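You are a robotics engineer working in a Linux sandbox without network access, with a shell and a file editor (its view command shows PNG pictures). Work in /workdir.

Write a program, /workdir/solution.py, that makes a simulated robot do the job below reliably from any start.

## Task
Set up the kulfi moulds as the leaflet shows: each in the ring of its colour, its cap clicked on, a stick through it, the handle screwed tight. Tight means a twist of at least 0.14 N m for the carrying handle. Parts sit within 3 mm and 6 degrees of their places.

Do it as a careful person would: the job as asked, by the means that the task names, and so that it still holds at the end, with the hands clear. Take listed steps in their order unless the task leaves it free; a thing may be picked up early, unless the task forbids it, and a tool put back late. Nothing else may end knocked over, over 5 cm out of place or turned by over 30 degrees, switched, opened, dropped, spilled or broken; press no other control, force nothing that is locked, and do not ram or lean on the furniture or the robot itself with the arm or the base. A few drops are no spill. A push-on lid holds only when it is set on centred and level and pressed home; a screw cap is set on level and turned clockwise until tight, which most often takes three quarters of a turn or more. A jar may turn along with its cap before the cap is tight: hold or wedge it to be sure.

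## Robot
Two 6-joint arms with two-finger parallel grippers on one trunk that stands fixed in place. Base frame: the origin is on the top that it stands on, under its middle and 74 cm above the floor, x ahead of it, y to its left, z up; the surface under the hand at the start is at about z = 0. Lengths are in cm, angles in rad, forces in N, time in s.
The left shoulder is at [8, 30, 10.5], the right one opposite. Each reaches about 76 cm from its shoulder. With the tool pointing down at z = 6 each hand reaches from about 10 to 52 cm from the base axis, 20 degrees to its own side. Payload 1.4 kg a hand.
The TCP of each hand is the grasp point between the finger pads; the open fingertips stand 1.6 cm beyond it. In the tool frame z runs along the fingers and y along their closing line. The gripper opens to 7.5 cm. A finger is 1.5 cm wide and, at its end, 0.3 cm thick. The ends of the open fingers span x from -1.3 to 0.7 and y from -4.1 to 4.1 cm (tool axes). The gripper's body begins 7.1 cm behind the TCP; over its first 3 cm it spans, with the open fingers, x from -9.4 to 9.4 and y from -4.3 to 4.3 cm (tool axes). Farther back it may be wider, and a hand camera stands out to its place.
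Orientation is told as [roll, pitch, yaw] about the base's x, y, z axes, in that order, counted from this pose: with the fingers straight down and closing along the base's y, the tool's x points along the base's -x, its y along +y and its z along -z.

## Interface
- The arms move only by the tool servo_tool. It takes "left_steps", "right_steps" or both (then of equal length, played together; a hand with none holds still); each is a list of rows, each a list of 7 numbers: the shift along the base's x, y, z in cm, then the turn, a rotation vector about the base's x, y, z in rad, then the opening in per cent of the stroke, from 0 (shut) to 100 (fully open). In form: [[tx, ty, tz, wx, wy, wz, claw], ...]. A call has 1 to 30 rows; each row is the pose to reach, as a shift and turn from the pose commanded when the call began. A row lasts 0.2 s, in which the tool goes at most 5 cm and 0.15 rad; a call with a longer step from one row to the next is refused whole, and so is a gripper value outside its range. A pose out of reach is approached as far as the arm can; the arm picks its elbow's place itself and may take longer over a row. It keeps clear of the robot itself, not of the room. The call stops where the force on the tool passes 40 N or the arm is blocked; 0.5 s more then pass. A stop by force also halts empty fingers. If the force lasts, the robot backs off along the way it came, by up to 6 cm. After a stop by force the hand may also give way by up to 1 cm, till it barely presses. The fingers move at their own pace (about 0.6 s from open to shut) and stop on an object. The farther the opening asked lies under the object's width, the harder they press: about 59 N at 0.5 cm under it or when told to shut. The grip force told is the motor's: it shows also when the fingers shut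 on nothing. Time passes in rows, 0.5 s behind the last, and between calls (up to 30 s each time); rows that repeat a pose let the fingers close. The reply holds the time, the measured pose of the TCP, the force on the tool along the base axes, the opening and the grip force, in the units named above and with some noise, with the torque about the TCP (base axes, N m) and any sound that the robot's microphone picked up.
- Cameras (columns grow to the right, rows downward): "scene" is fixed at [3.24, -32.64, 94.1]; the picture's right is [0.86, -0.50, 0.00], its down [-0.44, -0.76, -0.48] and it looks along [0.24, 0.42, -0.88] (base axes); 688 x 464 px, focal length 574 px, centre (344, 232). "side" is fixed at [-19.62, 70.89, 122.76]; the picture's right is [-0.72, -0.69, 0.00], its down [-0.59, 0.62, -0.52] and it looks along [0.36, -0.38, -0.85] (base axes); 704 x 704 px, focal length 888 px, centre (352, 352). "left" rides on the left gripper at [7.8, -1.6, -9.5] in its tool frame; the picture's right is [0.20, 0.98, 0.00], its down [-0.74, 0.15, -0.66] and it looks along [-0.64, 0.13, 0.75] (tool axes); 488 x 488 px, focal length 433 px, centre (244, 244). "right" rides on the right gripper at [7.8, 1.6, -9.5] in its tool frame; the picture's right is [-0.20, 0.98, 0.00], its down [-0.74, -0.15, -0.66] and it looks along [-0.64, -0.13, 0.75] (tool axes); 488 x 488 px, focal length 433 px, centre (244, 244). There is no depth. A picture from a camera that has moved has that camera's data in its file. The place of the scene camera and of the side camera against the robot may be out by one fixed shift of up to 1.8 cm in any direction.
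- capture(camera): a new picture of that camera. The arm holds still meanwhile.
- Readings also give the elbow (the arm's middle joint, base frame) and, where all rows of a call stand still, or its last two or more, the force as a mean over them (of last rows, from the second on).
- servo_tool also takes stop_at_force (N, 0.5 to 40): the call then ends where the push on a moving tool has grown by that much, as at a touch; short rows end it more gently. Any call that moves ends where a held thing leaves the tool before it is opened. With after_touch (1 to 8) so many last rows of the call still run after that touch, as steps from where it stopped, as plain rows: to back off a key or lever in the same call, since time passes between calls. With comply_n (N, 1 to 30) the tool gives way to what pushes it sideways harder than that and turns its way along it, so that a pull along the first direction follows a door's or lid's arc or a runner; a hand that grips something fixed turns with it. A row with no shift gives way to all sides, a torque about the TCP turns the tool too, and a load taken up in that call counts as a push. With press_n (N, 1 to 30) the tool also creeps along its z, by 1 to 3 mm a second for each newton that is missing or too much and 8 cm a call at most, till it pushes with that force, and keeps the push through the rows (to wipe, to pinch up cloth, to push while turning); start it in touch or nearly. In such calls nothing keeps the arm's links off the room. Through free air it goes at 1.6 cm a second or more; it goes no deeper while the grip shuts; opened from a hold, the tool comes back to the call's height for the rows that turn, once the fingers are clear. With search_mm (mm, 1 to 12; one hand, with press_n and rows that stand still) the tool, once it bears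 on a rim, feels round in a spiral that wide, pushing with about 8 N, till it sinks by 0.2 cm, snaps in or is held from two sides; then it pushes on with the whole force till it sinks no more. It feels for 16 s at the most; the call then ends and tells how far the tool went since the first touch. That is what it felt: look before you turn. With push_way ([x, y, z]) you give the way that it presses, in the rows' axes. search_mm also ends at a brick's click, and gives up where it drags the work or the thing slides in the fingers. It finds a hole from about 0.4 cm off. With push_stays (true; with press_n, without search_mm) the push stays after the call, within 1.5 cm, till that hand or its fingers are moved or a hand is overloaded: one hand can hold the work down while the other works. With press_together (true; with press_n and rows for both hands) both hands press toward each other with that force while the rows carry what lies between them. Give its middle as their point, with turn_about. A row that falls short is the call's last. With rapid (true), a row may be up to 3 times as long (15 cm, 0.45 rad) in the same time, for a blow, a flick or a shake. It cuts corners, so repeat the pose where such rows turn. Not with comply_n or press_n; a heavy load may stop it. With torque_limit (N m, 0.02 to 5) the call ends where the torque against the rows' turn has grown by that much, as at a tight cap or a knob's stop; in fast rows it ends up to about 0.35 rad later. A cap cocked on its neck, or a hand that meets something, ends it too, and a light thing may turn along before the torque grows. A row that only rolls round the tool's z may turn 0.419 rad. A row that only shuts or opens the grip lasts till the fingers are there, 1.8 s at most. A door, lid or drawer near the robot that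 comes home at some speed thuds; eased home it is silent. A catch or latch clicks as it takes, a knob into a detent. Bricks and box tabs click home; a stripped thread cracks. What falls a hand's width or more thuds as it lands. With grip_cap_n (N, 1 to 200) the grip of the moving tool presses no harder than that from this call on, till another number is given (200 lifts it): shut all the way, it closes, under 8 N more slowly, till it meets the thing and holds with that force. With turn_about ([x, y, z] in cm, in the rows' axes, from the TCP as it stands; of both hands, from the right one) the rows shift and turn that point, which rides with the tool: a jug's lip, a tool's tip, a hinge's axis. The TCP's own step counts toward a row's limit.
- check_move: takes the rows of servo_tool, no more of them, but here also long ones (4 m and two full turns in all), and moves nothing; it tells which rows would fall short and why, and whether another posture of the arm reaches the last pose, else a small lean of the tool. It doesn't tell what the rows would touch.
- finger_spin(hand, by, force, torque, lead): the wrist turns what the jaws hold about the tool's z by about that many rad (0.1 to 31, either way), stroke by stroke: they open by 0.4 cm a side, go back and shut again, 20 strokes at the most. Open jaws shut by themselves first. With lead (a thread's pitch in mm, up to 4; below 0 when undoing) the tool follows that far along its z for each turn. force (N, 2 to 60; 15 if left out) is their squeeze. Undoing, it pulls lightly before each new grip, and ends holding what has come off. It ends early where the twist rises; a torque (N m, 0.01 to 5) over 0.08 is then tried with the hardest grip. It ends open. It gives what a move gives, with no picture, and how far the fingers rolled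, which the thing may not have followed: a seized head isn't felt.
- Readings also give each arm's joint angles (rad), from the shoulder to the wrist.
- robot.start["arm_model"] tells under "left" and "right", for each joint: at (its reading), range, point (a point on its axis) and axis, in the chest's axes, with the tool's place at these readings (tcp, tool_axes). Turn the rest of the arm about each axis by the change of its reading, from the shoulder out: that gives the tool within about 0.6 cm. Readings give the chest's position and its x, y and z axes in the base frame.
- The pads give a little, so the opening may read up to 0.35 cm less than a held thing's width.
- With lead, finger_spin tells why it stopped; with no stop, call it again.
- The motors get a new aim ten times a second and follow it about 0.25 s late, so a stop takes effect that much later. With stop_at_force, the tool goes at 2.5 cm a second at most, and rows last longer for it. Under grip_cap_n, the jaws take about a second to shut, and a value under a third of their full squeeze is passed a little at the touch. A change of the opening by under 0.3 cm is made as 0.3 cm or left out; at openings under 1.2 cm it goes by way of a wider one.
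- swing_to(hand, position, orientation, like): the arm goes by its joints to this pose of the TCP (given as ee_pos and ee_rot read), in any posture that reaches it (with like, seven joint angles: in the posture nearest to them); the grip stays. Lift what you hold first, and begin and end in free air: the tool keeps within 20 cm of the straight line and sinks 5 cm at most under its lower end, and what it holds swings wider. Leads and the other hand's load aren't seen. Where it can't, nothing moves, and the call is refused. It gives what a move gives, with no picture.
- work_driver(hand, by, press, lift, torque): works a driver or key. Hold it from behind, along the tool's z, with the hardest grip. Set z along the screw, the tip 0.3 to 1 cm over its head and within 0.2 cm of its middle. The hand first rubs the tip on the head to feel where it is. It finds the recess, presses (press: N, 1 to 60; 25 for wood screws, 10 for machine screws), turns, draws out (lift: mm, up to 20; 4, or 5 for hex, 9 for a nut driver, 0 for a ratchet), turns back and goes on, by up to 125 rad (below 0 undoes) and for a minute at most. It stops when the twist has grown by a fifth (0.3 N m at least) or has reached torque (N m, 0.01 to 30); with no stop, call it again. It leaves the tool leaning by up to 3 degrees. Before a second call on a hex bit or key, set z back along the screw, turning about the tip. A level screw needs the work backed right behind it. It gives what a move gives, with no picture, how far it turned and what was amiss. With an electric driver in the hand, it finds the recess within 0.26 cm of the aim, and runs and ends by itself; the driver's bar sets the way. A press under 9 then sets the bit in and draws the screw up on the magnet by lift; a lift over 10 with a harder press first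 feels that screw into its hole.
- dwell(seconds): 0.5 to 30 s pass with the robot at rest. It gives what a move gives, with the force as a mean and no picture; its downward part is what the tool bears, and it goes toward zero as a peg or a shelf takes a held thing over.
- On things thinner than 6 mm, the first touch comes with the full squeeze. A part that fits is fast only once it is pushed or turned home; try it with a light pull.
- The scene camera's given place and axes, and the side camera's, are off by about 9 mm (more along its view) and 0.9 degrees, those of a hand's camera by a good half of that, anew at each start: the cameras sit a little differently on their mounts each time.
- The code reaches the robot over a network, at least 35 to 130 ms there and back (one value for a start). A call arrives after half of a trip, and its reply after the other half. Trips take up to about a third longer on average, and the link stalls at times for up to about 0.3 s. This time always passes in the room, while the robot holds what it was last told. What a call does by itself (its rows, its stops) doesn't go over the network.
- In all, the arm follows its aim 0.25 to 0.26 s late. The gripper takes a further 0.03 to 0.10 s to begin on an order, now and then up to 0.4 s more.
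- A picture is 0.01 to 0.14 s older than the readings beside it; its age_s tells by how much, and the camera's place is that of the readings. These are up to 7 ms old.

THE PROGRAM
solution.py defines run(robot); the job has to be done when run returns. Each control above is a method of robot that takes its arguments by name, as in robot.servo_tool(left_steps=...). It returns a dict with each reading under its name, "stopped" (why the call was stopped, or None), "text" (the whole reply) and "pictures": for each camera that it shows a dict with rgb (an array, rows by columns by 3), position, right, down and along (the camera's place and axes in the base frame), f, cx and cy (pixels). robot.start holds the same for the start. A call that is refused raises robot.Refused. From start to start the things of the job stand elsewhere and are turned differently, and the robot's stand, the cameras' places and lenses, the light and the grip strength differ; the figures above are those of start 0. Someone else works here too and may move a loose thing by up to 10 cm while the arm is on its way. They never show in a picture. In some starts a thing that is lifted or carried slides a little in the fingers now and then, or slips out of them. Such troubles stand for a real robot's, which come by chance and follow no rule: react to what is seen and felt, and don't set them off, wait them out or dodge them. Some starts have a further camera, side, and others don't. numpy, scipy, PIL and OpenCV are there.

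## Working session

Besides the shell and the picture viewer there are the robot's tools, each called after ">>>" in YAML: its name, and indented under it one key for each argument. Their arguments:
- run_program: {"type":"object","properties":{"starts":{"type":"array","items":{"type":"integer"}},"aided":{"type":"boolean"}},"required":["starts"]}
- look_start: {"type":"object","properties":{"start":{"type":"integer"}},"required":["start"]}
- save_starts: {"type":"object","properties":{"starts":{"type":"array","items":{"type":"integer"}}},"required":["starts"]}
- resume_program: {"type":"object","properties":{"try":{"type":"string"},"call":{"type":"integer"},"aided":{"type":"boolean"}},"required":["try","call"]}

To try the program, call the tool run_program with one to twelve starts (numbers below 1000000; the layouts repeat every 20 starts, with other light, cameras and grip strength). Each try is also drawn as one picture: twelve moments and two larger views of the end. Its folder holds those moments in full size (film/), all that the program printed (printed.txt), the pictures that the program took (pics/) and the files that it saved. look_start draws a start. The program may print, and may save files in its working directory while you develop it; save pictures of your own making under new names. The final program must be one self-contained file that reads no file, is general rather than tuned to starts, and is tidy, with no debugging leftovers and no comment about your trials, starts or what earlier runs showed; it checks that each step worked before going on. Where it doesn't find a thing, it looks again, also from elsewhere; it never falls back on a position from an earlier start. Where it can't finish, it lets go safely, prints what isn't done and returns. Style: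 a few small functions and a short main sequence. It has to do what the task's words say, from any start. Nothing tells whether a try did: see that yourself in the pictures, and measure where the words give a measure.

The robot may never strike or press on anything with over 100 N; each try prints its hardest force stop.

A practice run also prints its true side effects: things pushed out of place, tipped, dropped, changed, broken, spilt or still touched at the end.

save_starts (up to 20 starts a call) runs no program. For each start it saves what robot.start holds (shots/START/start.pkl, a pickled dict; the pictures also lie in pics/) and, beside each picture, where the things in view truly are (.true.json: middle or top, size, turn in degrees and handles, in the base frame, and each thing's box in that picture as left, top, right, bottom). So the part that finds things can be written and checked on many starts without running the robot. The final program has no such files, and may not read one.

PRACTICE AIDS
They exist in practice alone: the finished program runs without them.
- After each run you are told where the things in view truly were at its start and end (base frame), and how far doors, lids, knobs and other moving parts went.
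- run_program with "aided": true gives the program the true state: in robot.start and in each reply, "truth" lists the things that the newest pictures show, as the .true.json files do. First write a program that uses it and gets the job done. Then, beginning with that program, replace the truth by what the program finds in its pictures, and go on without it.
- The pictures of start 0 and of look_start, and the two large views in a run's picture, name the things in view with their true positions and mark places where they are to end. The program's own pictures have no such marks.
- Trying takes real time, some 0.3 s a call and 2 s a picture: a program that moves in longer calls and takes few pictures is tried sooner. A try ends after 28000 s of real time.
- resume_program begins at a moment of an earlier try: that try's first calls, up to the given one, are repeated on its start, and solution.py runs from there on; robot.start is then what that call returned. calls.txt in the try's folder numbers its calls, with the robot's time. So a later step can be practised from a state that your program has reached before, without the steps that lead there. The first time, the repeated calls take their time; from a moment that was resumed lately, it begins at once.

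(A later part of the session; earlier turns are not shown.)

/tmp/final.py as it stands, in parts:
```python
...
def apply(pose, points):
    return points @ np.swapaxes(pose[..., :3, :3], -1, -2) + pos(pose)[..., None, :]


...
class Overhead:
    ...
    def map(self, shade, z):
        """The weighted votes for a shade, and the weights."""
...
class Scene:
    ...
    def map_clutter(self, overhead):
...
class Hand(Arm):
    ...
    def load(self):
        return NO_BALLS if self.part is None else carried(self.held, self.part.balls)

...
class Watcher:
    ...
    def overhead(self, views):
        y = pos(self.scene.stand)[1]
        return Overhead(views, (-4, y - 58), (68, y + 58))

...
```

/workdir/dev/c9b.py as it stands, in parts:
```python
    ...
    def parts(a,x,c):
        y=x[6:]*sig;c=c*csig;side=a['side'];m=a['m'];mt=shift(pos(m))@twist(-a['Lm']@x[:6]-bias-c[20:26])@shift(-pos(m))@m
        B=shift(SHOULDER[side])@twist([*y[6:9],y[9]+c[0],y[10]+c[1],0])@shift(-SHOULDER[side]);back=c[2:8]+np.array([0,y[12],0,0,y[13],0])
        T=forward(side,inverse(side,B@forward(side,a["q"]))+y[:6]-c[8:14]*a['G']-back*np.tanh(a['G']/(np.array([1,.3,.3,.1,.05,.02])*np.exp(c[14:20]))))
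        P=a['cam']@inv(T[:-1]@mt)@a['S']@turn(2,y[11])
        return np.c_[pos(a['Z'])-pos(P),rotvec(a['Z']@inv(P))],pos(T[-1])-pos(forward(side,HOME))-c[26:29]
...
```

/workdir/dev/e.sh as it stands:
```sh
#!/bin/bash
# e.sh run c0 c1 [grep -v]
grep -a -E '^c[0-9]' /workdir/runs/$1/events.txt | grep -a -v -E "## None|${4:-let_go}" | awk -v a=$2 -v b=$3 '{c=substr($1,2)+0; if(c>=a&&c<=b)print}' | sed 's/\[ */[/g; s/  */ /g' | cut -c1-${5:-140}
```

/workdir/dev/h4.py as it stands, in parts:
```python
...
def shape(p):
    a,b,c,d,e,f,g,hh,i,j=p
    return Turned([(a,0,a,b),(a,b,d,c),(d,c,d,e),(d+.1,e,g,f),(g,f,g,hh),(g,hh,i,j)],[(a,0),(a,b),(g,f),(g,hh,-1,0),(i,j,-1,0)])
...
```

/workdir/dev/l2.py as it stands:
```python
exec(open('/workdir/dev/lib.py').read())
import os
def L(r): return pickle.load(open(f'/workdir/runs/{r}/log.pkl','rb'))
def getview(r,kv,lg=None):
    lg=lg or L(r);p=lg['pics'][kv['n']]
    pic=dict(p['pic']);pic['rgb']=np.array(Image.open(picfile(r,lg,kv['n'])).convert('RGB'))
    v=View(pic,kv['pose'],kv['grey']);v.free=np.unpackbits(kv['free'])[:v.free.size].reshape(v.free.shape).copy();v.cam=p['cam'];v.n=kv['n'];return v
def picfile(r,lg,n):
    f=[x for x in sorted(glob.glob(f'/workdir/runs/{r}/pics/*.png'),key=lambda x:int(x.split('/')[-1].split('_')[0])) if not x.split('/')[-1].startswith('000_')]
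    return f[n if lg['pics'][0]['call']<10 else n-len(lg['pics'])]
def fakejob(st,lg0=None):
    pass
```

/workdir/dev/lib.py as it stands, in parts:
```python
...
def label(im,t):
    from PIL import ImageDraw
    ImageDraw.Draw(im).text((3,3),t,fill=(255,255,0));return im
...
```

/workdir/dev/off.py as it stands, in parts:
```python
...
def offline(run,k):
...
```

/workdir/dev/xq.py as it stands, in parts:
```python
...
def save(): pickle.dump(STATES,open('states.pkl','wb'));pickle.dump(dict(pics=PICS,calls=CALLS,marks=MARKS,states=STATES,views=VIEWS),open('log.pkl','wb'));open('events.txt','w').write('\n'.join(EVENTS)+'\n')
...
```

```bash
cd /workdir; grep -l -i basket shots/0/*.json shots/0/pics/*.json 2>/dev/null | head -3; python3 - <<'E'
import json,glob
for s in (0,13,18,1,5,7):
  for f in glob.glob(f'/workdir/shots/{s}/**/*.true.json',recursive=True):
    T=json.load(open(f))
    for t in (T if isinstance(T,list) else T.get('things',T.values())):
        if any(w in str(t.get('name')) for w in('basket','stand')) : print(s,f[-20:],{k:v for k,v in t.items() if k!='box'})
E
cat dev/t_survey.py; sed -n 1,110p src/40_vision.py
```

```text
0 s/000_side.true.json {'name': 'kulfi stand', 'centre': [33.0, 21.0, 3.3], 'size': [20.0, 20.0, 6.6], 'yaw': -90.0, 'tilt': 0, 'foot_top_z': [0.0, 6.6]}
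0 /000_scene.true.json {'name': 'kulfi stand', 'centre': [33.0, 21.0, 3.3], 'size': [20.0, 20.0, 6.6], 'yaw': -90.0, 'tilt': 0, 'foot_top_z': [0.0, 6.6]}
0 /000_right.true.json {'name': 'kulfi stand', 'centre': [33.0, 21.0, 3.3], 'size': [20.0, 20.0, 6.6], 'yaw': -90.0, 'tilt': 0, 'foot_top_z': [0.0, 6.6]}
0 s/000_left.true.json {'name': 'kulfi stand', 'centre': [33.0, 21.0, 3.3], 'size': [20.0, 20.0, 6.6], 'yaw': -90.0, 'tilt': 0, 'foot_top_z': [0.0, 6.6]}
13 s/000_side.true.json {'name': 'kulfi stand', 'centre': [28.0, 21.0, 3.3], 'size': [20.0, 20.0, 6.6], 'yaw': -90.0, 'tilt': 0, 'foot_top_z': [0.0, 6.6]}
13 /000_scene.true.json {'name': 'kulfi stand', 'centre': [28.0, 21.0, 3.3], 'size': [20.0, 20.0, 6.6], 'yaw': -90.0, 'tilt': 0, 'foot_top_z': [0.0, 6.6]}
13 /000_right.true.json {'name': 'kulfi stand', 'centre': [28.0, 21.0, 3.3], 'size': [20.0, 20.0, 6.6], 'yaw': -90.0, 'tilt': 0, 'foot_top_z': [0.0, 6.6]}
13 s/000_left.true.json {'name': 'kulfi stand', 'centre': [28.0, 21.0, 3.3], 'size': [20.0, 20.0, 6.6], 'yaw': -90.0, 'tilt': 0, 'foot_top_z': [0.0, 6.6]}
18 s/000_side.true.json {'name': 'kulfi stand', 'centre': [27.5, 26.2, 3.3], 'size': [20.0, 20.0, 6.6], 'yaw': -88.0, 'tilt': 0, 'foot_top_z': [0.0, 6.6]}
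18 /000_scene.true.json {'name': 'kulfi stand', 'centre': [27.5, 26.2, 3.3], 'size': [20.0, 20.0, 6.6], 'yaw': -88.0, 'tilt': 0, 'foot_top_z': [0.0, 6.6]}
18 /000_right.true.json {'name': 'kulfi stand', 'centre': [27.5, 26.2, 3.3], 'size': [20.0, 20.0, 6.6], 'yaw': -88.0, 'tilt': 0, 'foot_top_z': [0.0, 6.6]}
18 s/000_left.true.json {'name': 'kulfi stand', 'centre': [27.5, 26.2, 3.3], 'size': [20.0, 20.0, 6.6], 'yaw': -88.0, 'tilt': 0, 'foot_top_z': [0.0, 6.6]}
1 s/000_side.true.json {'name': 'kulfi stand', 'centre': [33.0, -18.9, 3.3], 'size': [20.0, 20.0, 6.6], 'yaw': -92.0, 'tilt': 0, 'foot_top_z': [0.0, 6.6]}
1 /000_scene.true.json {'name': 'kulfi stand', 'centre': [33.0, -18.9, 3.3], 'size': [20.0, 20.0, 6.6], 'yaw': -92.0, 'tilt': 0, 'foot_top_z': [0.0, 6.6]}
1 /000_right.true.json {'name': 'kulfi stand', 'centre': [33.0, -18.9, 3.3], 'size': [20.0, 20.0, 6.6], 'yaw': -92.0, 'tilt': 0, 'foot_top_z': [0.0, 6.6]}
1 s/000_left.true.json {'name': 'kulfi stand', 'centre': [33.0, -18.9, 3.3], 'size': [20.0, 20.0, 6.6], 'yaw': -92.0, 'tilt': 0, 'foot_top_z': [0.0, 6.6]}
5 s/000_side.true.json {'name': 'kulfi stand', 'centre': [33.0, 11.0, 3.3], 'size': [20.0, 20.0, 6.6], 'yaw': -90.0, 'tilt': 0, 'foot_top_z': [0.0, 6.6]}
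5 /000_scene.true.json {'name': 'kulfi stand', 'centre': [33.0, 11.0, 3.3], 'size': [20.0, 20.0, 6.6], 'yaw': -90.0, 'tilt': 0, 'foot_top_z': [0.0, 6.6]}
5 /000_right.true.json {'name': 'kulfi stand', 'centre': [33.0, 11.0, 3.3], 'size': [20.0, 20.0, 6.6], 'yaw': -90.0, 'tilt': 0, 'foot_top_z': [0.0, 6.6]}
5 s/000_left.true.json {'name': 'kulfi stand', 'centre': [33.0, 11.0, 3.3], 'size': [20.0, 20.0, 6.6], 'yaw': -90.0, 'tilt': 0, 'foot_top_z': [0.0, 6.6]}
7 s/000_side.true.json {'name': 'kulfi stand', 'centre': [30.3, 15.7, 3.3], 'size': [20.0, 20.0, 6.6], 'yaw': 8.0, 'tilt': 0, 'foot_top_z': [0.0, 6.6]}
7 /000_scene.true.json {'name': 'kulfi stand', 'centre': [30.3, 15.7, 3.3], 'size': [20.0, 20.0, 6.6], 'yaw': 8.0, 'tilt': 0, 'foot_top_z': [0.0, 6.6]}
7 /000_right.true.json {'name': 'kulfi stand', 'centre': [30.3, 15.7, 3.3], 'size': [20.0, 20.0, 6.6], 'yaw': 8.0, 'tilt': 0, 'foot_top_z': [0.0, 6.6]}
7 s/000_left.true.json {'name': 'kulfi stand', 'centre': [30.3, 15.7, 3.3], 'size': [20.0, 20.0, 6.6], 'yaw': 8.0, 'tilt': 0, 'foot_top_z': [0.0, 6.6]}
import sys;A=sys.argv[1:];sys.argv=['x']
exec(open('/workdir/dev/t_stick.py').read())
def tname(p): return p.shade+{'Mould':' kulfi mould','Cap':' mould cap'}.get(type(p).__name__,'?')
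for run in A:
    if not os.path.exists(f'/workdir/runs/{run}/log.pkl'): continue
    lg=L(run)
    if 'survey' not in lg['views']: continue
    job=offline(run,0);sc=job.scene;T={}
    nmax=max(kv['n'] for kv in lg['views']['survey'])
    for p in lg['pics'][:nmax+1]:
        for t in p['truth'] or []: T[t['name']]=t
    views=[getview(run,kv,lg) for kv in lg['views']['survey']];o=job.overhead(views)
    parts=sc.moulds+sc.caps+[sc.handle]
    for p in parts: p.pose=None
    out=[];t0=time.time()
    for part in sorted(parts,key=lambda p:p.shade=='white'):
        t=([v for k,v in T.items() if ('handle' in k if part is sc.handle else k.startswith(part.shade) and ('cap' in k)==isinstance(part,Cap))]+[None])[0]
        fit=sc.search(part,o,8 if part.shade=='white' else 4)
        e=np.linalg.norm((placed(part,fit.pose).middle-t['centre'])[:2]) if fit and t else -1
        s=f"{str(part)[:9]} {fit.merit if fit else 0:.2f} e{e:.1f}"
        if part.shade=='white':
            pts=o.places+1.5*UP
            part.pose=fit.pose if fit and e<1.5 else None
            if part.pose is not None:
                ghost=copy.copy(part);sc.parts.append(ghost);part.pose=None;f2=sc.search(part,o,8);sc.parts.pop();part.pose=ghost.pose
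                s+=f" next {f2.merit if f2 else 0:.2f}"+(f" {placed(part,f2.pose).middle[:2].round()}" if f2 and f2.merit>.36 else '')
            out.append(s)
        else:
            part.pose=fit.pose if fit and fit.merit>.58 else None
            if not fit or fit.merit<.6 or e>1: out.append(s)
            if part.pose is not None and part.shade in('orange','yellow','pink'):
                ghost=copy.copy(part);sc.parts.append(ghost);part.pose=None;f2=sc.search(part,o,4);sc.parts.pop();part.pose=ghost.pose
                if f2 and f2.merit>.42: out.append(f'{part} next {f2.merit:.2f} vs {fit.merit:.2f} {placed(part,f2.pose).middle[:2].round()}')
    print(run,' | '.join(out),round(time.time()-t0),flush=True)


# ---------------------------------------------------------------- pictures

def camera_pose(picture):
    pose = shift(picture["position"])
    pose[:3, :3] = Rotation.from_matrix(np.array([picture["right"], picture["down"], picture["along"]]).T).as_matrix()
    return pose


def sample(image, uv, mode=cv2.INTER_LINEAR):
    """The image at pixel places; 0 outside it."""
    flat = uv.reshape(-1, 2).astype(np.float32)
    rows = np.pad(flat, ((0, 256 - len(flat) % 256), (0, 0))).reshape(-1, 256, 2)
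    values = cv2.remap(image, rows, None, mode).reshape((-1,) + image.shape[2:])
    return values[:len(flat)].reshape(uv.shape[:-1] + image.shape[2:])


COLOURS = ["pink", "blue", "orange", "white", "yellow", "green"]     # the rings' order, counter-clockwise
HUES = [colour for colour in COLOURS if colour != "white"]
SHADES = {  # lines in the plane of log(red / green) and log(blue / green), counted from the grey of the fingers
    "pink": [(0.12, 0.22), (0.5, 0.3), (0.8, 0.42), (0.55, 0.1)], "blue": [(-0.22, 0.38), (-0.9, 0.85)],
    "orange": [(0.36, -0.18), (0.55, -0.65), (0.75, -1.4), (1.1, -0.5)], "white": [(-0.06, 0.14), (0, 0), (0.07, -0.08)],
    "yellow": [(0, -0.55), (0.2, -0.9), (0.25, -2.2)], "green": [(-0.42, -0.28), (-1, -0.85), (-0.45, -0.7)],
    "wood": [(0.09, -0.17), (0.2, -0.32), (0.32, -0.45)], "table": [(-0.2, 0.04), (-0.145, 0), (-0.1, -0.12)], "red": [(0.72, -0.03), (1.1, -0.03)]}


def shade_table():
    cells = grid(np.arange(-125, 125), np.arange(-125, 125)) * 0.02
    gaps = np.array([np.min([np.linalg.norm(cells - p, axis=1) for a, b in zip(line, line[1:]) for p in np.linspace(a, b, 12)], 0) for line in SHADES.values()])
    odds = np.exp((gaps.min(0) - gaps) / 0.025)
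    return dict(zip(SHADES, (odds / odds.sum(0)).astype(np.float32)))


SHADE_TABLE = shade_table()


def chroma(rgb):
    logs = np.log(rgb + np.float32(10))
    return logs[..., ::2] - logs[..., 1:2]


class View:
    """A picture, the pose of its camera, and the part of it that nothing known hides."""

    def __init__(self, picture, pose, grey=0):
        self.picture, self.rgb, self.pose, self.f = picture, np.asarray(picture["rgb"]), pose, picture["f"]
        self.centre = np.array([picture["cx"], picture["cy"]]) - 0.5
        self.image = cv2.GaussianBlur(500 * (self.rgb + np.float32(4))**0.7, (0, 0), 0.85).astype(np.uint16)
        self.grey, self.free = grey, np.pad(np.ones(np.array(self.rgb.shape[:2]) - 4, np.uint8), 2)

    def pixels(self, points):
        local = (points - pos(self.pose)) @ self.pose[:3, :3]
        return self.centre + self.f * local[..., :2] / np.maximum(local[..., 2:], 0.3)

    @cached_property
    def cells(self):
        """Each pixel's place in the SHADE_TABLE. A strong red that is cut off counts as stronger still, and glare on wood as wood."""
        smooth = cv2.blur(self.rgb.astype(np.float32), (3, 3))
        smooth[..., 0] += (smooth[..., 0] > 249) * (2.5 * (195 - smooth[..., 1])).clip(0, 60)
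        cells = np.clip((chroma(smooth) - self.grey) / 0.02 + 125.5, 0, 249).astype(int) @ [250, 1]
        glare = (SHADE_TABLE["table"][cells] > 0.5) & (smooth[..., 0] > 240) & (smooth[..., 2] < 235)
        return np.where(glare, SHADE_TABLE["wood"].argmax(), cells).astype(np.uint16)

    @cached_property
    def undazzled(self):
        """1 where glare hasn't washed out the colour, else 0."""
        return (self.rgb < [246, 246, 190]).any(-1).astype(np.uint8)

    @cached_property
    def upright_lines(self):
        """How strongly each pixel lies on a thin upright line, from 0 to 255."""
        rays = np.dstack([(np.dstack(np.indices(self.free.shape)[::-1]) - self.centre) / self.f, np.ones_like(self.free)])
        along = unit(self.pose[2, :2] - rays[..., :2] * self.pose[2, 2]).astype(np.float32)[..., None]
        down, right = np.gradient(self.image / np.float32(100), axis=(0, 1))
        lines = np.linalg.norm(right * along[:, :, 1] - down * along[:, :, 0], axis=2) - np.linalg.norm(right * along[:, :, 0] + down * along[:, :, 1], axis=2)
        return (255 * np.tanh(cv2.GaussianBlur(lines, (0, 0), 2.5).clip(0) / 5)).astype(np.uint8)

    @cached_property
    def thin_lines(self):
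        """How strongly each pixel lies on a thin light or dark line, from 0 to 255."""
        closed, opened = (cv2.morphologyEx(self.image, way, np.ones((13, 13))).astype(np.float32) for way in (cv2.MORPH_CLOSE, cv2.MORPH_OPEN))
        lines = np.maximum(closed - self.image, self.image - opened).max(-1) / closed.max(-1)
        return (255 * np.tanh((cv2.GaussianBlur(lines, (0, 0), 1.5) - 0.065).clip(0) / 0.025)).astype(np.uint8)

    def tint(self, name, uv):
        """How well pixels match one of the SHADES, of which white takes in all greys, or black, an upright line or a thin line of wood."""
        if name == "black":
            light = self.image[::8, ::8][self.free[::8, ::8] > 0].max(-1)
            return self.tint("white", uv) * (3.2 - 4 / np.median(np.r_[light, 1]) * sample(self.image, uv).max(-1)).clip(0, 1)
        if name == "thin wood":
            return self.tint("wood", uv) * sample(self.thin_lines, uv) / 255
        return sample(self.upright_lines, uv) / 255 if name == "upright" else SHADE_TABLE[name][sample(self.cells, uv, cv2.INTER_NEAREST)]

    def tinted(self, *names):
        """This view with nothing in it but the match to some shades."""
        view = copy.copy(self)
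        view.image = 6000 * cv2.GaussianBlur(sum(SHADE_TABLE[name] for name in names)[self.cells], (0, 0), 1.5)[..., None]
        return view

    def without(self, solids, margin=3):
        """This view with convex solids, each given by points, blanked out."""
        view = copy.copy(self)
        view.free = self.free.copy()
        for points in solids:
            points = points[(points - pos(self.pose)) @ self.pose[:3, 2] > 1]
            if len(points) > 2:
                hull = cv2.convexHull(self.pixels(points).round().astype(np.int32))
                cv2.fillConvexPoly(view.free, hull, 0)
                cv2.polylines(view.free, [hull], True, 0, 2 * margin + 1)
```

```bash
cd /workdir; cat > dev/t_clut.py <<'E'
import sys;A=sys.argv[1:];sys.argv=['x']
exec(open('/workdir/dev/off.py').read())
ims=[]
for run in A:
    lg=L(run);job=offline(run,0);sc=job.scene
    views=[getview(run,kv,lg) for kv in lg['views']['survey']];o=job.overhead(views)
    for p in sc.parts[:12]+[sc.handle]: p.pose=None
    sc.map_clutter(o)
    t=o.map('table',.5);im=np.zeros(t.shape[:2]+(3,),np.uint8)
    im[...,1]=255*t[...,0]/(t[...,1]+1e-3);im[...,2]=255*(t[...,1]/1).clip(0,1);im[...,0]=200*(t[...,1]<.1)
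    for s in sc.clutter[::2]:
        c=apply(s.pose,np.array([[1,1,0],[-1,1,0],[-1,-1,0],[1,-1,0]])*s.half);uv=((c[:,:2]-o.places[0,0,:2])/.5)[:,::-1]
        cv2.polylines(im,[uv.round().astype(np.int32)],True,(255,255,0),1)
    ims.append(np.array(label(Image.fromarray(cv2.resize(im[::-1,::-1],None,fx=2,fy=2)),run))[:288,:464])
while len(ims)%4: ims.append(0*ims[0])
Image.fromarray(np.vstack([np.hstack(ims[i:i+4]) for i in range(0,len(ims),4)])).save('/workdir/v/m.png')
E
time python3 dev/t_clut.py $(ls runs | grep 034_start)
```

```text
real	0m13.674s
user	0m12.619s
sys	0m0.579s
```

View /workdir/v/m.png

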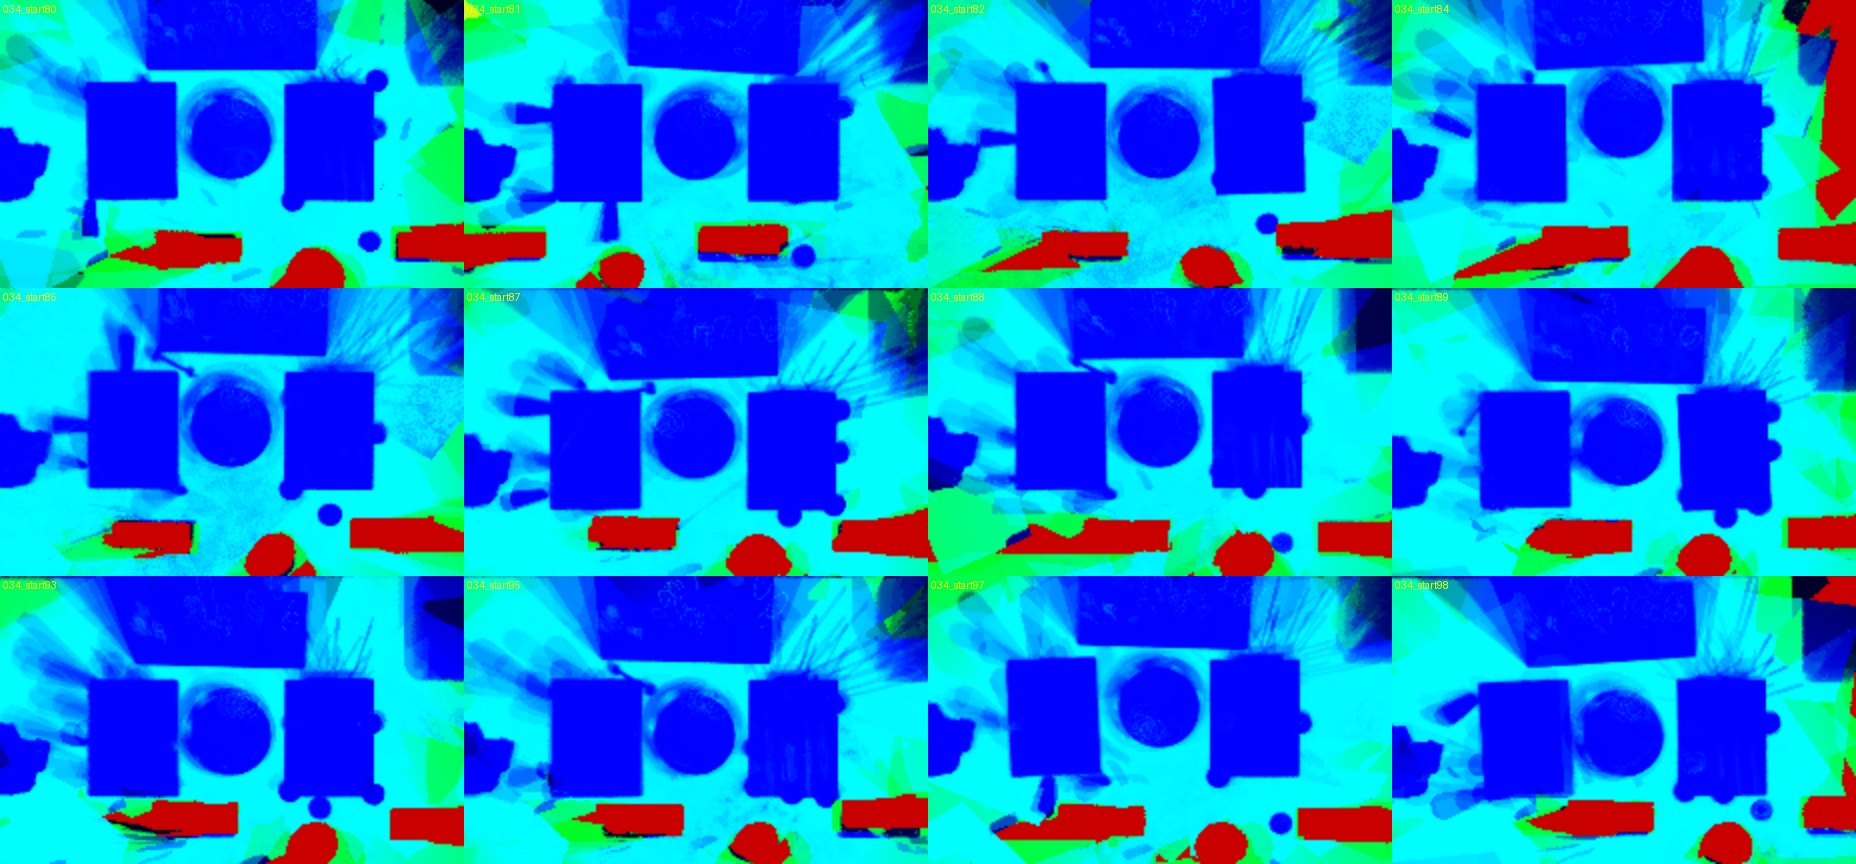

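View /workdir/start0/pics/000_side.png

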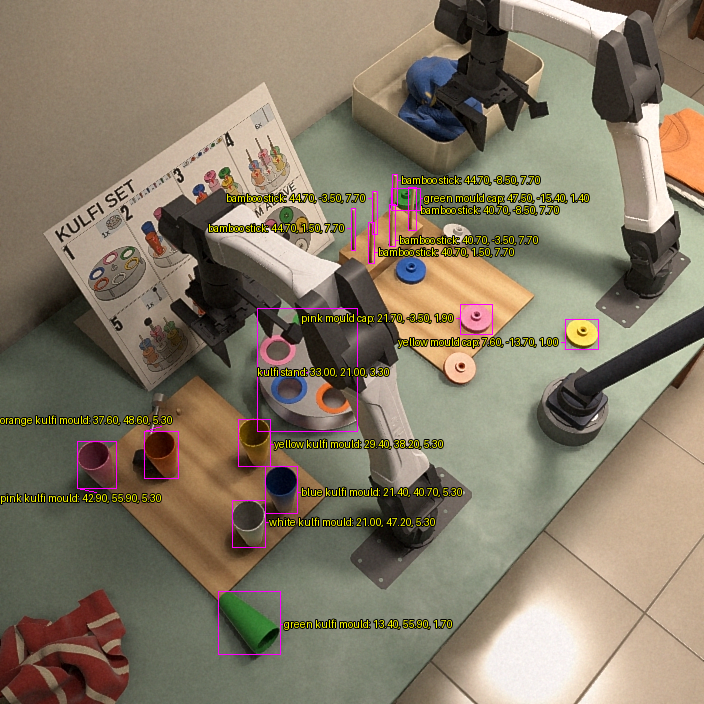

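```bash
cd /workdir; for r in runs/034_start8[0-2] runs/034_start98; do stat -c '%y %n' $r/pics/001* $(ls $r/pics/*.png | sort -V | tail -1) | cut -c12-19,36-; done; grep -a -E 'handle|HANDLE|FAILED|turn' runs/034_start97/events.txt | grep -a -v -E '## None' | sed 's/\[ */[/g; s/  */ /g' | cut -c1-125 | uniq | head -90
```

```text
00:00:00 runs/034_start80/pics/735_left.png
00:00:00 runs/034_start81/pics/1108_left.png
00:00:00 runs/034_start82/pics/1073_right.png
00:00:00 runs/034_start98/pics/1404_right.png
c71 p27 t187 search handle 26 0.62 
c293 p63 t543 MOVE 9 call 293 handle left 2.6 [14.05 61.29 0.95] 1.8
c296 p64 t558 fit HANDLE white f0.92 s0.50 n128 [-0.17 -0.44 -0.56] [0.2 -0.1 0.5]
c296 p64 t558 .spot handle 
c298 p65 t560 fit HANDLE white f0.90 s0.48 n125 [0.01 0.01 0.15] [1.1 -0.4 -0.2]
c298 p65 t560 .spot handle 
c302 p65 t567 .take handle left cost 2.6 tilt 16 w 0.72 held [-0.97 0. 4.68]
c304 p66 t573 fit HANDLE white f0.60 s0.47 n57 [-0.6 -0.11 0. ] [0. -2.5 -0.1]
c946 p179 t1635 MOVE 26 call 946 handle left 3.5 False 0.0
c950 p180 t1664 fit HANDLE white f0.02 s0.30 n92 [-0.59 -0.38 -0.28] [-0. 2.3 0.8]
c950 p180 t1664 search handle 1 0.22 
c950 p180 t1664 fit HANDLE white f0.02 s0.30 n92 [-0.59 -0.38 -0.28] [-0. 2.3 0.8]
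c950 p180 t1664 fit HANDLE white f0.01 s0.26 n82 [-0.12 -0.66 -0.19] [-0.1 4. 1.4]
c950 p180 t1664 FAILED the handle isn't where it was
c972 p190 t1715 search handle 10 0.22 
c996 p200 t1779 search handle 20 0.36 
c1002 p203 t1797 search handle 23 0.41 
c1016 p210 t1830 fit HANDLE white f0.96 s0.30 n458 [-0.15 -0.36 -0.07] [1.3 -0.8 -0. ]
c1016 p210 t1830 inspect handle 0.3 0.96 [-0.32 -0.63 -0.07]
c1016 p210 t1830 FAILED the handle doesn't lie about
c1038 p220 t1881 search handle 10 0.21 
c1061 p230 t1934 search handle 20 0.31 
c1069 p234 t1949 search handle 24 0.4 
c1087 p241 t1998 fit HANDLE white f0.79 s0.30 n577 [-0.29 0.12 -0.24] [0.2 -1.1 -0. ]
c1087 p241 t1998 inspect handle 0.3 0.79 [-0.51 0.07 -0.25]
c1087 p241 t1998 FAILED the handle doesn't lie about
c1109 p251 t2048 search handle 10 0.38 
c1113 p253 t2055 search handle 12 0.39 
c1116 p255 t2063 search handle 14 0.42 
c1116 p255 t2063 MOVE 29 call 1087 handle left 6.4 False 0.1
c1118 p256 t2073 fit HANDLE white f0.87 s0.75 n82 [-0.22 0.26 -0.5 ] [-0. 1. 0.2]
c1118 p256 t2073 .spot handle 
c1120 p257 t2075 fit HANDLE white f0.88 s0.74 n77 [0.19 -0.07 -0.02] [-0. 0.1 -0.4]
c1120 p257 t2075 .spot handle 
c1124 p257 t2081 .take handle left cost 6.4 tilt 33 w 3.08 held [-0.49 0. 11.13]
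c1127 p258 t2092 fit HANDLE white f0.88 s0.84 n47 [0.16 0.34 -0.24] [-1. 0.5 1.4]
c1138 p260 t2117 fit HANDLE white f0.78 s0.63 n142 [0.34 -0.17 -0.05] [0.3 1.5 -0.4]
c1138 p260 t2117 fit HANDLE white f0.62 s0.39 n94 [1.04 0.66 0.19] [0.1 1.1 -0. ]
c1138 p260 t2117 fit HANDLE white f0.62 s0.40 n97 [-0.49 0.1 0.67] [-0.1 -1.4 0. ]
c1138 p260 t2117 fit HANDLE white f0.49 s0.42 n110 [0.17 0.24 -0.83] [0.3 0.2 -0.2]
c1138 p260 t2117 fit HANDLE white f0.91 s0.39 n118 [0.41 0.79 -0.85] [-0.1 1.9 0.1]
c1138 p260 t2117 fit HANDLE white f0.92 s0.40 n126 [-0.07 -0.34 -0.93] [-0.4 5.8 0.4]
c1138 p260 t2117 fit HANDLE white f0.78 s0.63 n142 [0.34 -0.17 -0.05] [0.3 1.5 -0.4]
c1138 p260 t2117 fit HANDLE white f0.78 s0.63 n142 [-0.64 -0.18 1.38] [0.3 -7.4 -0.4]
c1138 p260 t2117 fit HANDLE white f0.83 s0.37 n124 [-1.54 -0.17 1.02] [0. -5.2 0. ]
c1138 p260 t2117 fit HANDLE white f0.87 s0.40 n43 [0.88 0.55 -1.1 ] [-0. 10.1 1. ]
c1138 p260 t2117 fit HANDLE white f0.89 s0.36 n43 [0.69 0.33 0.29] [-0. 2.7 -0.4]
c1138 p260 t2117 fit HANDLE white f0.89 s0.30 n84 [0.29 0.35 0.51] [-0.1 8.8 -0.2]
c1147 p262 t2160 fit HANDLE white f0.78 s0.65 n140 [-0.01 -0.11 0.06] [0.1 -1. -0.2]
c1147 p262 t2160 fit HANDLE white f0.54 s0.41 n90 [-0.96 0.39 -0.82] [-0. -6.8 0. ]
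c1147 p262 t2160 fit HANDLE white f0.60 s0.39 n94 [-1.11 0.26 0.17] [0. -3. 0.]
c1147 p262 t2160 fit HANDLE white f0.70 s0.34 n112 [1.67 0.19 0.17] [0.3 2.2 -0.2]
c1147 p262 t2160 fit HANDLE white f0.79 s0.36 n104 [1.19 0.97 0.25] [-0.3 0.5 0.3]
c1147 p262 t2160 fit HANDLE white f0.78 s0.65 n140 [1.18 -0.11 -1.26] [0.1 8. -0.2]
c1147 p262 t2160 fit HANDLE white f0.78 s0.65 n140 [-0.01 -0.11 0.06] [0.1 -1. -0.2]
c1147 p262 t2160 fit HANDLE white f0.78 s0.64 n141 [-0.98 -0.11 1.55] [0.1 -9.9 -0.2]
c1147 p262 t2160 fit HANDLE white f0.86 s0.32 n145 [0.5 0.16 2.03] [-0.1 -1.6 0.4]
c1147 p262 t2160 fit HANDLE white f0.80 s0.37 n73 [-1.7 0.52 0.06] [0.1 -10.9 -0.2]
c1147 p262 t2160 fit HANDLE white f0.93 s0.33 n46 [0.4 -0.67 0.66] [-0. 0.7 -0.2]
c1147 p262 t2160 fit HANDLE white f0.87 s0.32 n66 [0.39 0.25 0.21] [0. 4.2 0.1]
c1164 p264 t2212 fit HANDLE white f0.78 s0.62 n128 [0.36 -0.04 -0.61] [-0.6 4.1 1. ]
c1164 p264 t2212 fit HANDLE white f0.74 s0.38 n129 [0.98 0.41 0.72] [-0.5 -5.2 0. ]
c1164 p264 t2212 fit HANDLE white f0.73 s0.40 n96 [-0.38 -0.53 -2.05] [0.1 -4. -0. ]
c1164 p264 t2212 fit HANDLE white f0.48 s0.44 n100 [0.12 0.25 -0.9 ] [-0.4 3. 0.2]
c1164 p264 t2212 fit HANDLE white f0.92 s0.34 n131 [1.08 0.69 -0.71] [0.1 3.3 -0. ]
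c1164 p264 t2212 fit HANDLE white f0.98 s0.42 n109 [-0.12 1.18 0.7 ] [0.4 11.4 -0.6]
c1164 p264 t2212 fit HANDLE white f0.79 s0.62 n128 [0.36 -0.03 -0.61] [-0.6 4.1 1. ]
c1164 p264 t2212 fit HANDLE white f0.79 s0.62 n128 [-0.62 -0.04 0.87] [-0.6 -4.7 0.9]
c1164 p264 t2212 fit HANDLE white f0.86 s0.36 n122 [-0.62 0.17 0.96] [-0.1 4.3 0.5]
c1164 p264 t2212 fit HANDLE white f0.93 s0.33 n84 [-1.02 0.13 -0.07] [-0. 4.9 0. ]
c1164 p264 t2212 fit HANDLE white f0.92 s0.33 n50 [0.24 0.34 0.74] [0. 5.4 0.2]
c1164 p264 t2212 fit HANDLE white f0.76 s0.31 n98 [0.17 0.38 0.75] [0.1 8.8 0.2]
c1173 p266 t2253 fit HANDLE white f0.72 s0.63 n97 [0.04 -0.04 0.05] [0.2 -0.6 -0.3]
c1173 p266 t2253 fit HANDLE white f0.60 s0.41 n90 [0.12 0.89 -0.04] [0.1 -4.1 -0. ]
c1173 p266 t2253 fit HANDLE white f0.64 s0.37 n91 [-0.93 0.63 0.23] [-0.1 5. 0. ]
c1173 p266 t2253 fit HANDLE white f0.69 s0.33 n108 [1.26 0.27 0. ] [-0.1 1.8 0. ]
c1173 p266 t2253 fit HANDLE white f0.94 s0.39 n107 [-0.46 0.62 -1.39] [0.1 6.5 -0.1]
c1173 p266 t2253 fit HANDLE white f0.71 s0.63 n97 [1.15 -0.04 -1.34] [0.2 8.3 -0.3]
c1173 p266 t2253 fit HANDLE white f0.71 s0.63 n97 [0.04 -0.04 0.05] [0.2 -0.6 -0.3]
c1173 p266 t2253 fit HANDLE white f0.72 s0.63 n97 [-0.84 -0.04 1.59] [0.2 -9.6 -0.3]
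c1173 p266 t2253 fit HANDLE white f0.97 s0.33 n103 [-1.25 0.25 1.3 ] [0.1 -2.2 -0.4]
c1173 p266 t2253 fit HANDLE white f0.77 s0.33 n59 [-1.49 -0.13 0.14] [0. -3.8 -0.1]
c1173 p266 t2253 fit HANDLE white f0.90 s0.37 n50 [0.33 -0.16 0.72] [0. 3.1 0.2]
c1173 p266 t2253 fit HANDLE white f0.90 s0.34 n42 [0.23 -0.14 0.61] [-0. 0.7 -0.2]
c1180 p268 t2293 fit HANDLE white f0.68 s0.60 n100 [0. 0.11 -0.03] [0.1 0.4 -0.2]
c1180 p268 t2293 fit HANDLE white f0.79 s0.39 n124 [-0.75 0.24 1.13] [-0.2 -5.6 0. ]
c1180 p268 t2293 fit HANDLE white f0.63 s0.40 n116 [-0.77 0.2 1.02] [-1.1 1.1 0.4]
c1180 p268 t2293 fit HANDLE white f0.37 s0.41 n85 [-0.8 -0.06 -0.95] [-0. 0.3 0. ]
c1180 p268 t2293 fit HANDLE white f0.96 s0.40 n113 [0.44 -0.26 -2.2 ] [-0. 5. 0.]
c1180 p268 t2293 fit HANDLE white f0.68 s0.60 n100 [1.12 0.11 -1.41] [0.1 9.3 -0.2]stat: cannot statx 'runs/034_start80/pics/001*': No such file or directory
stat: cannot statx 'runs/034_start81/pics/001*': No such file or directory
stat: cannot statx 'runs/034_start82/pics/001*': No such file or directory
stat: cannot statx 'runs/034_start98/pics/001*': No such file or directory
```

```bash
cd /workdir; dev/e.sh 034_start97 1180 1500 'let_go|fit|settle' | uniq | cut -c1-110 | head -40; python3 dev/vm.py 1 4 034_start97 64 65 66 180 256 260 262 268
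```

```text
c1180 p268 t2293 miss [-0. 0.13] 0.63 [-0.61 -0.34]
c1185 p269 t2331 .watch [-10.5 -29.14 5.94]
c1186 p270 t2331 miss [-0.03 -0.06] 0.65 [-1.19 -0.48]
c1189 p270 t2336 ready [0.05 -0.06 6.75] [0.9 -1.3 -0.9]
c1191 p270 t2338 dipped [0.12 -0. 5.89] [1. -1.1 -2. ]
c1191 p270 t2338 enter [0.12 -0. 5.89] [1. -1.1 -2. ]
c1193 p270 t2341 handle [-0.02 0.13 5.75] [3.4 -2.3 3.3]
c1195 p271 t2346 .watch [-20.7 -9.32 30.28]
c1196 p272 t2346 handle seen [-0.15 -0.39 6.12] [0.01 -0.01 1. ]
c1199 p272 t2358 ## stopped in row 4 (left hand): the torque grew by the amount asked; the commanded pose is n
c1199 p272 t2358 turn 4 True [-0.11 -0.23 -0.08]
c1207 p272 t2377 turn 151 False [-0.17 -0.64 -0.01]
c1215 p272 t2392 ## stopped in row 3 (left hand): the torque grew by the amount asked; the commanded pose is n
c1215 p272 t2392 turn 159 True [0.18 -0.11 -0.11]
c1221 p272 t2403 turn 302 False [0. -0.58 -0.01]
c1229 p272 t2418 ## stopped in row 8 (left hand): the torque grew by the amount asked; the commanded pose is n
c1229 p272 t2418 turn 332 True [0.1 0.18 -0.04]
c1235 p272 t2428 ## stopped in row 10 (left hand): the torque grew by the amount asked; the commanded pose is 
c1235 p272 t2428 turn 375 True [0.06 0.15 -0.08]
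c1242 p272 t2437 ## stopped in row 3 (left hand): the torque grew by the amount asked; the commanded pose is n
c1242 p272 t2437 turn 377 True [0.14 -0.03 -0.08]
c1248 p272 t2452 turn 527 False [-0.17 -0.62 -0.02]
c1254 p272 t2470 turn 658 False [-0.21 -0.5 0.05]
c1260 p272 t2487 turn 789 False [-0.19 -0.58 -0.01]
c1267 p272 t2504 turn 920 False [-0.15 -0.6 0.02]
c1272 p272 t2521 turn 1051 False [-0.21 -0.57 0.03]
c1278 p272 t2540 turn 1182 False [-0.22 -0.62 -0.01]
c1285 p272 t2558 ## stopped in row 25 (left hand): the torque grew by the amount asked; the commanded pose is 
c1285 p272 t2558 turn 1297 True [0.16 -0.1 -0.05]
c1297 p272 t2576 ## stopped in row 4 (left hand): the torque grew by the amount asked; the commanded pose is n
c1297 p272 t2576 turn 1311 True [0.15 -0.11 -0.05]
c1304 p272 t2591 turn 1448 False [-0.13 -0.57 -0.01]
c1311 p272 t2607 ## stopped in row 15 (left hand): the torque grew by the amount asked; the commanded pose is 
c1311 p272 t2607 turn 1513 True [-0.21 -0.06 -0.27]
c1316 p272 t2615 ## stopped in row 3 (left hand): the torque grew by the amount asked; the commanded pose is n
c1316 p272 t2615 turn 1516 True [0.05 -0.06 -0.31]
c1317 p272 t2616 ## stopped in row 4 (left hand): the torque grew by the amount asked; the commanded pose is n
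c1317 p272 t2616 wrench [0.21 -0.22 -0.29]
c1328 p274 t2651 Traceback (most recent call last):
c1328 p274 t2651 cpu 520 MB 266
```

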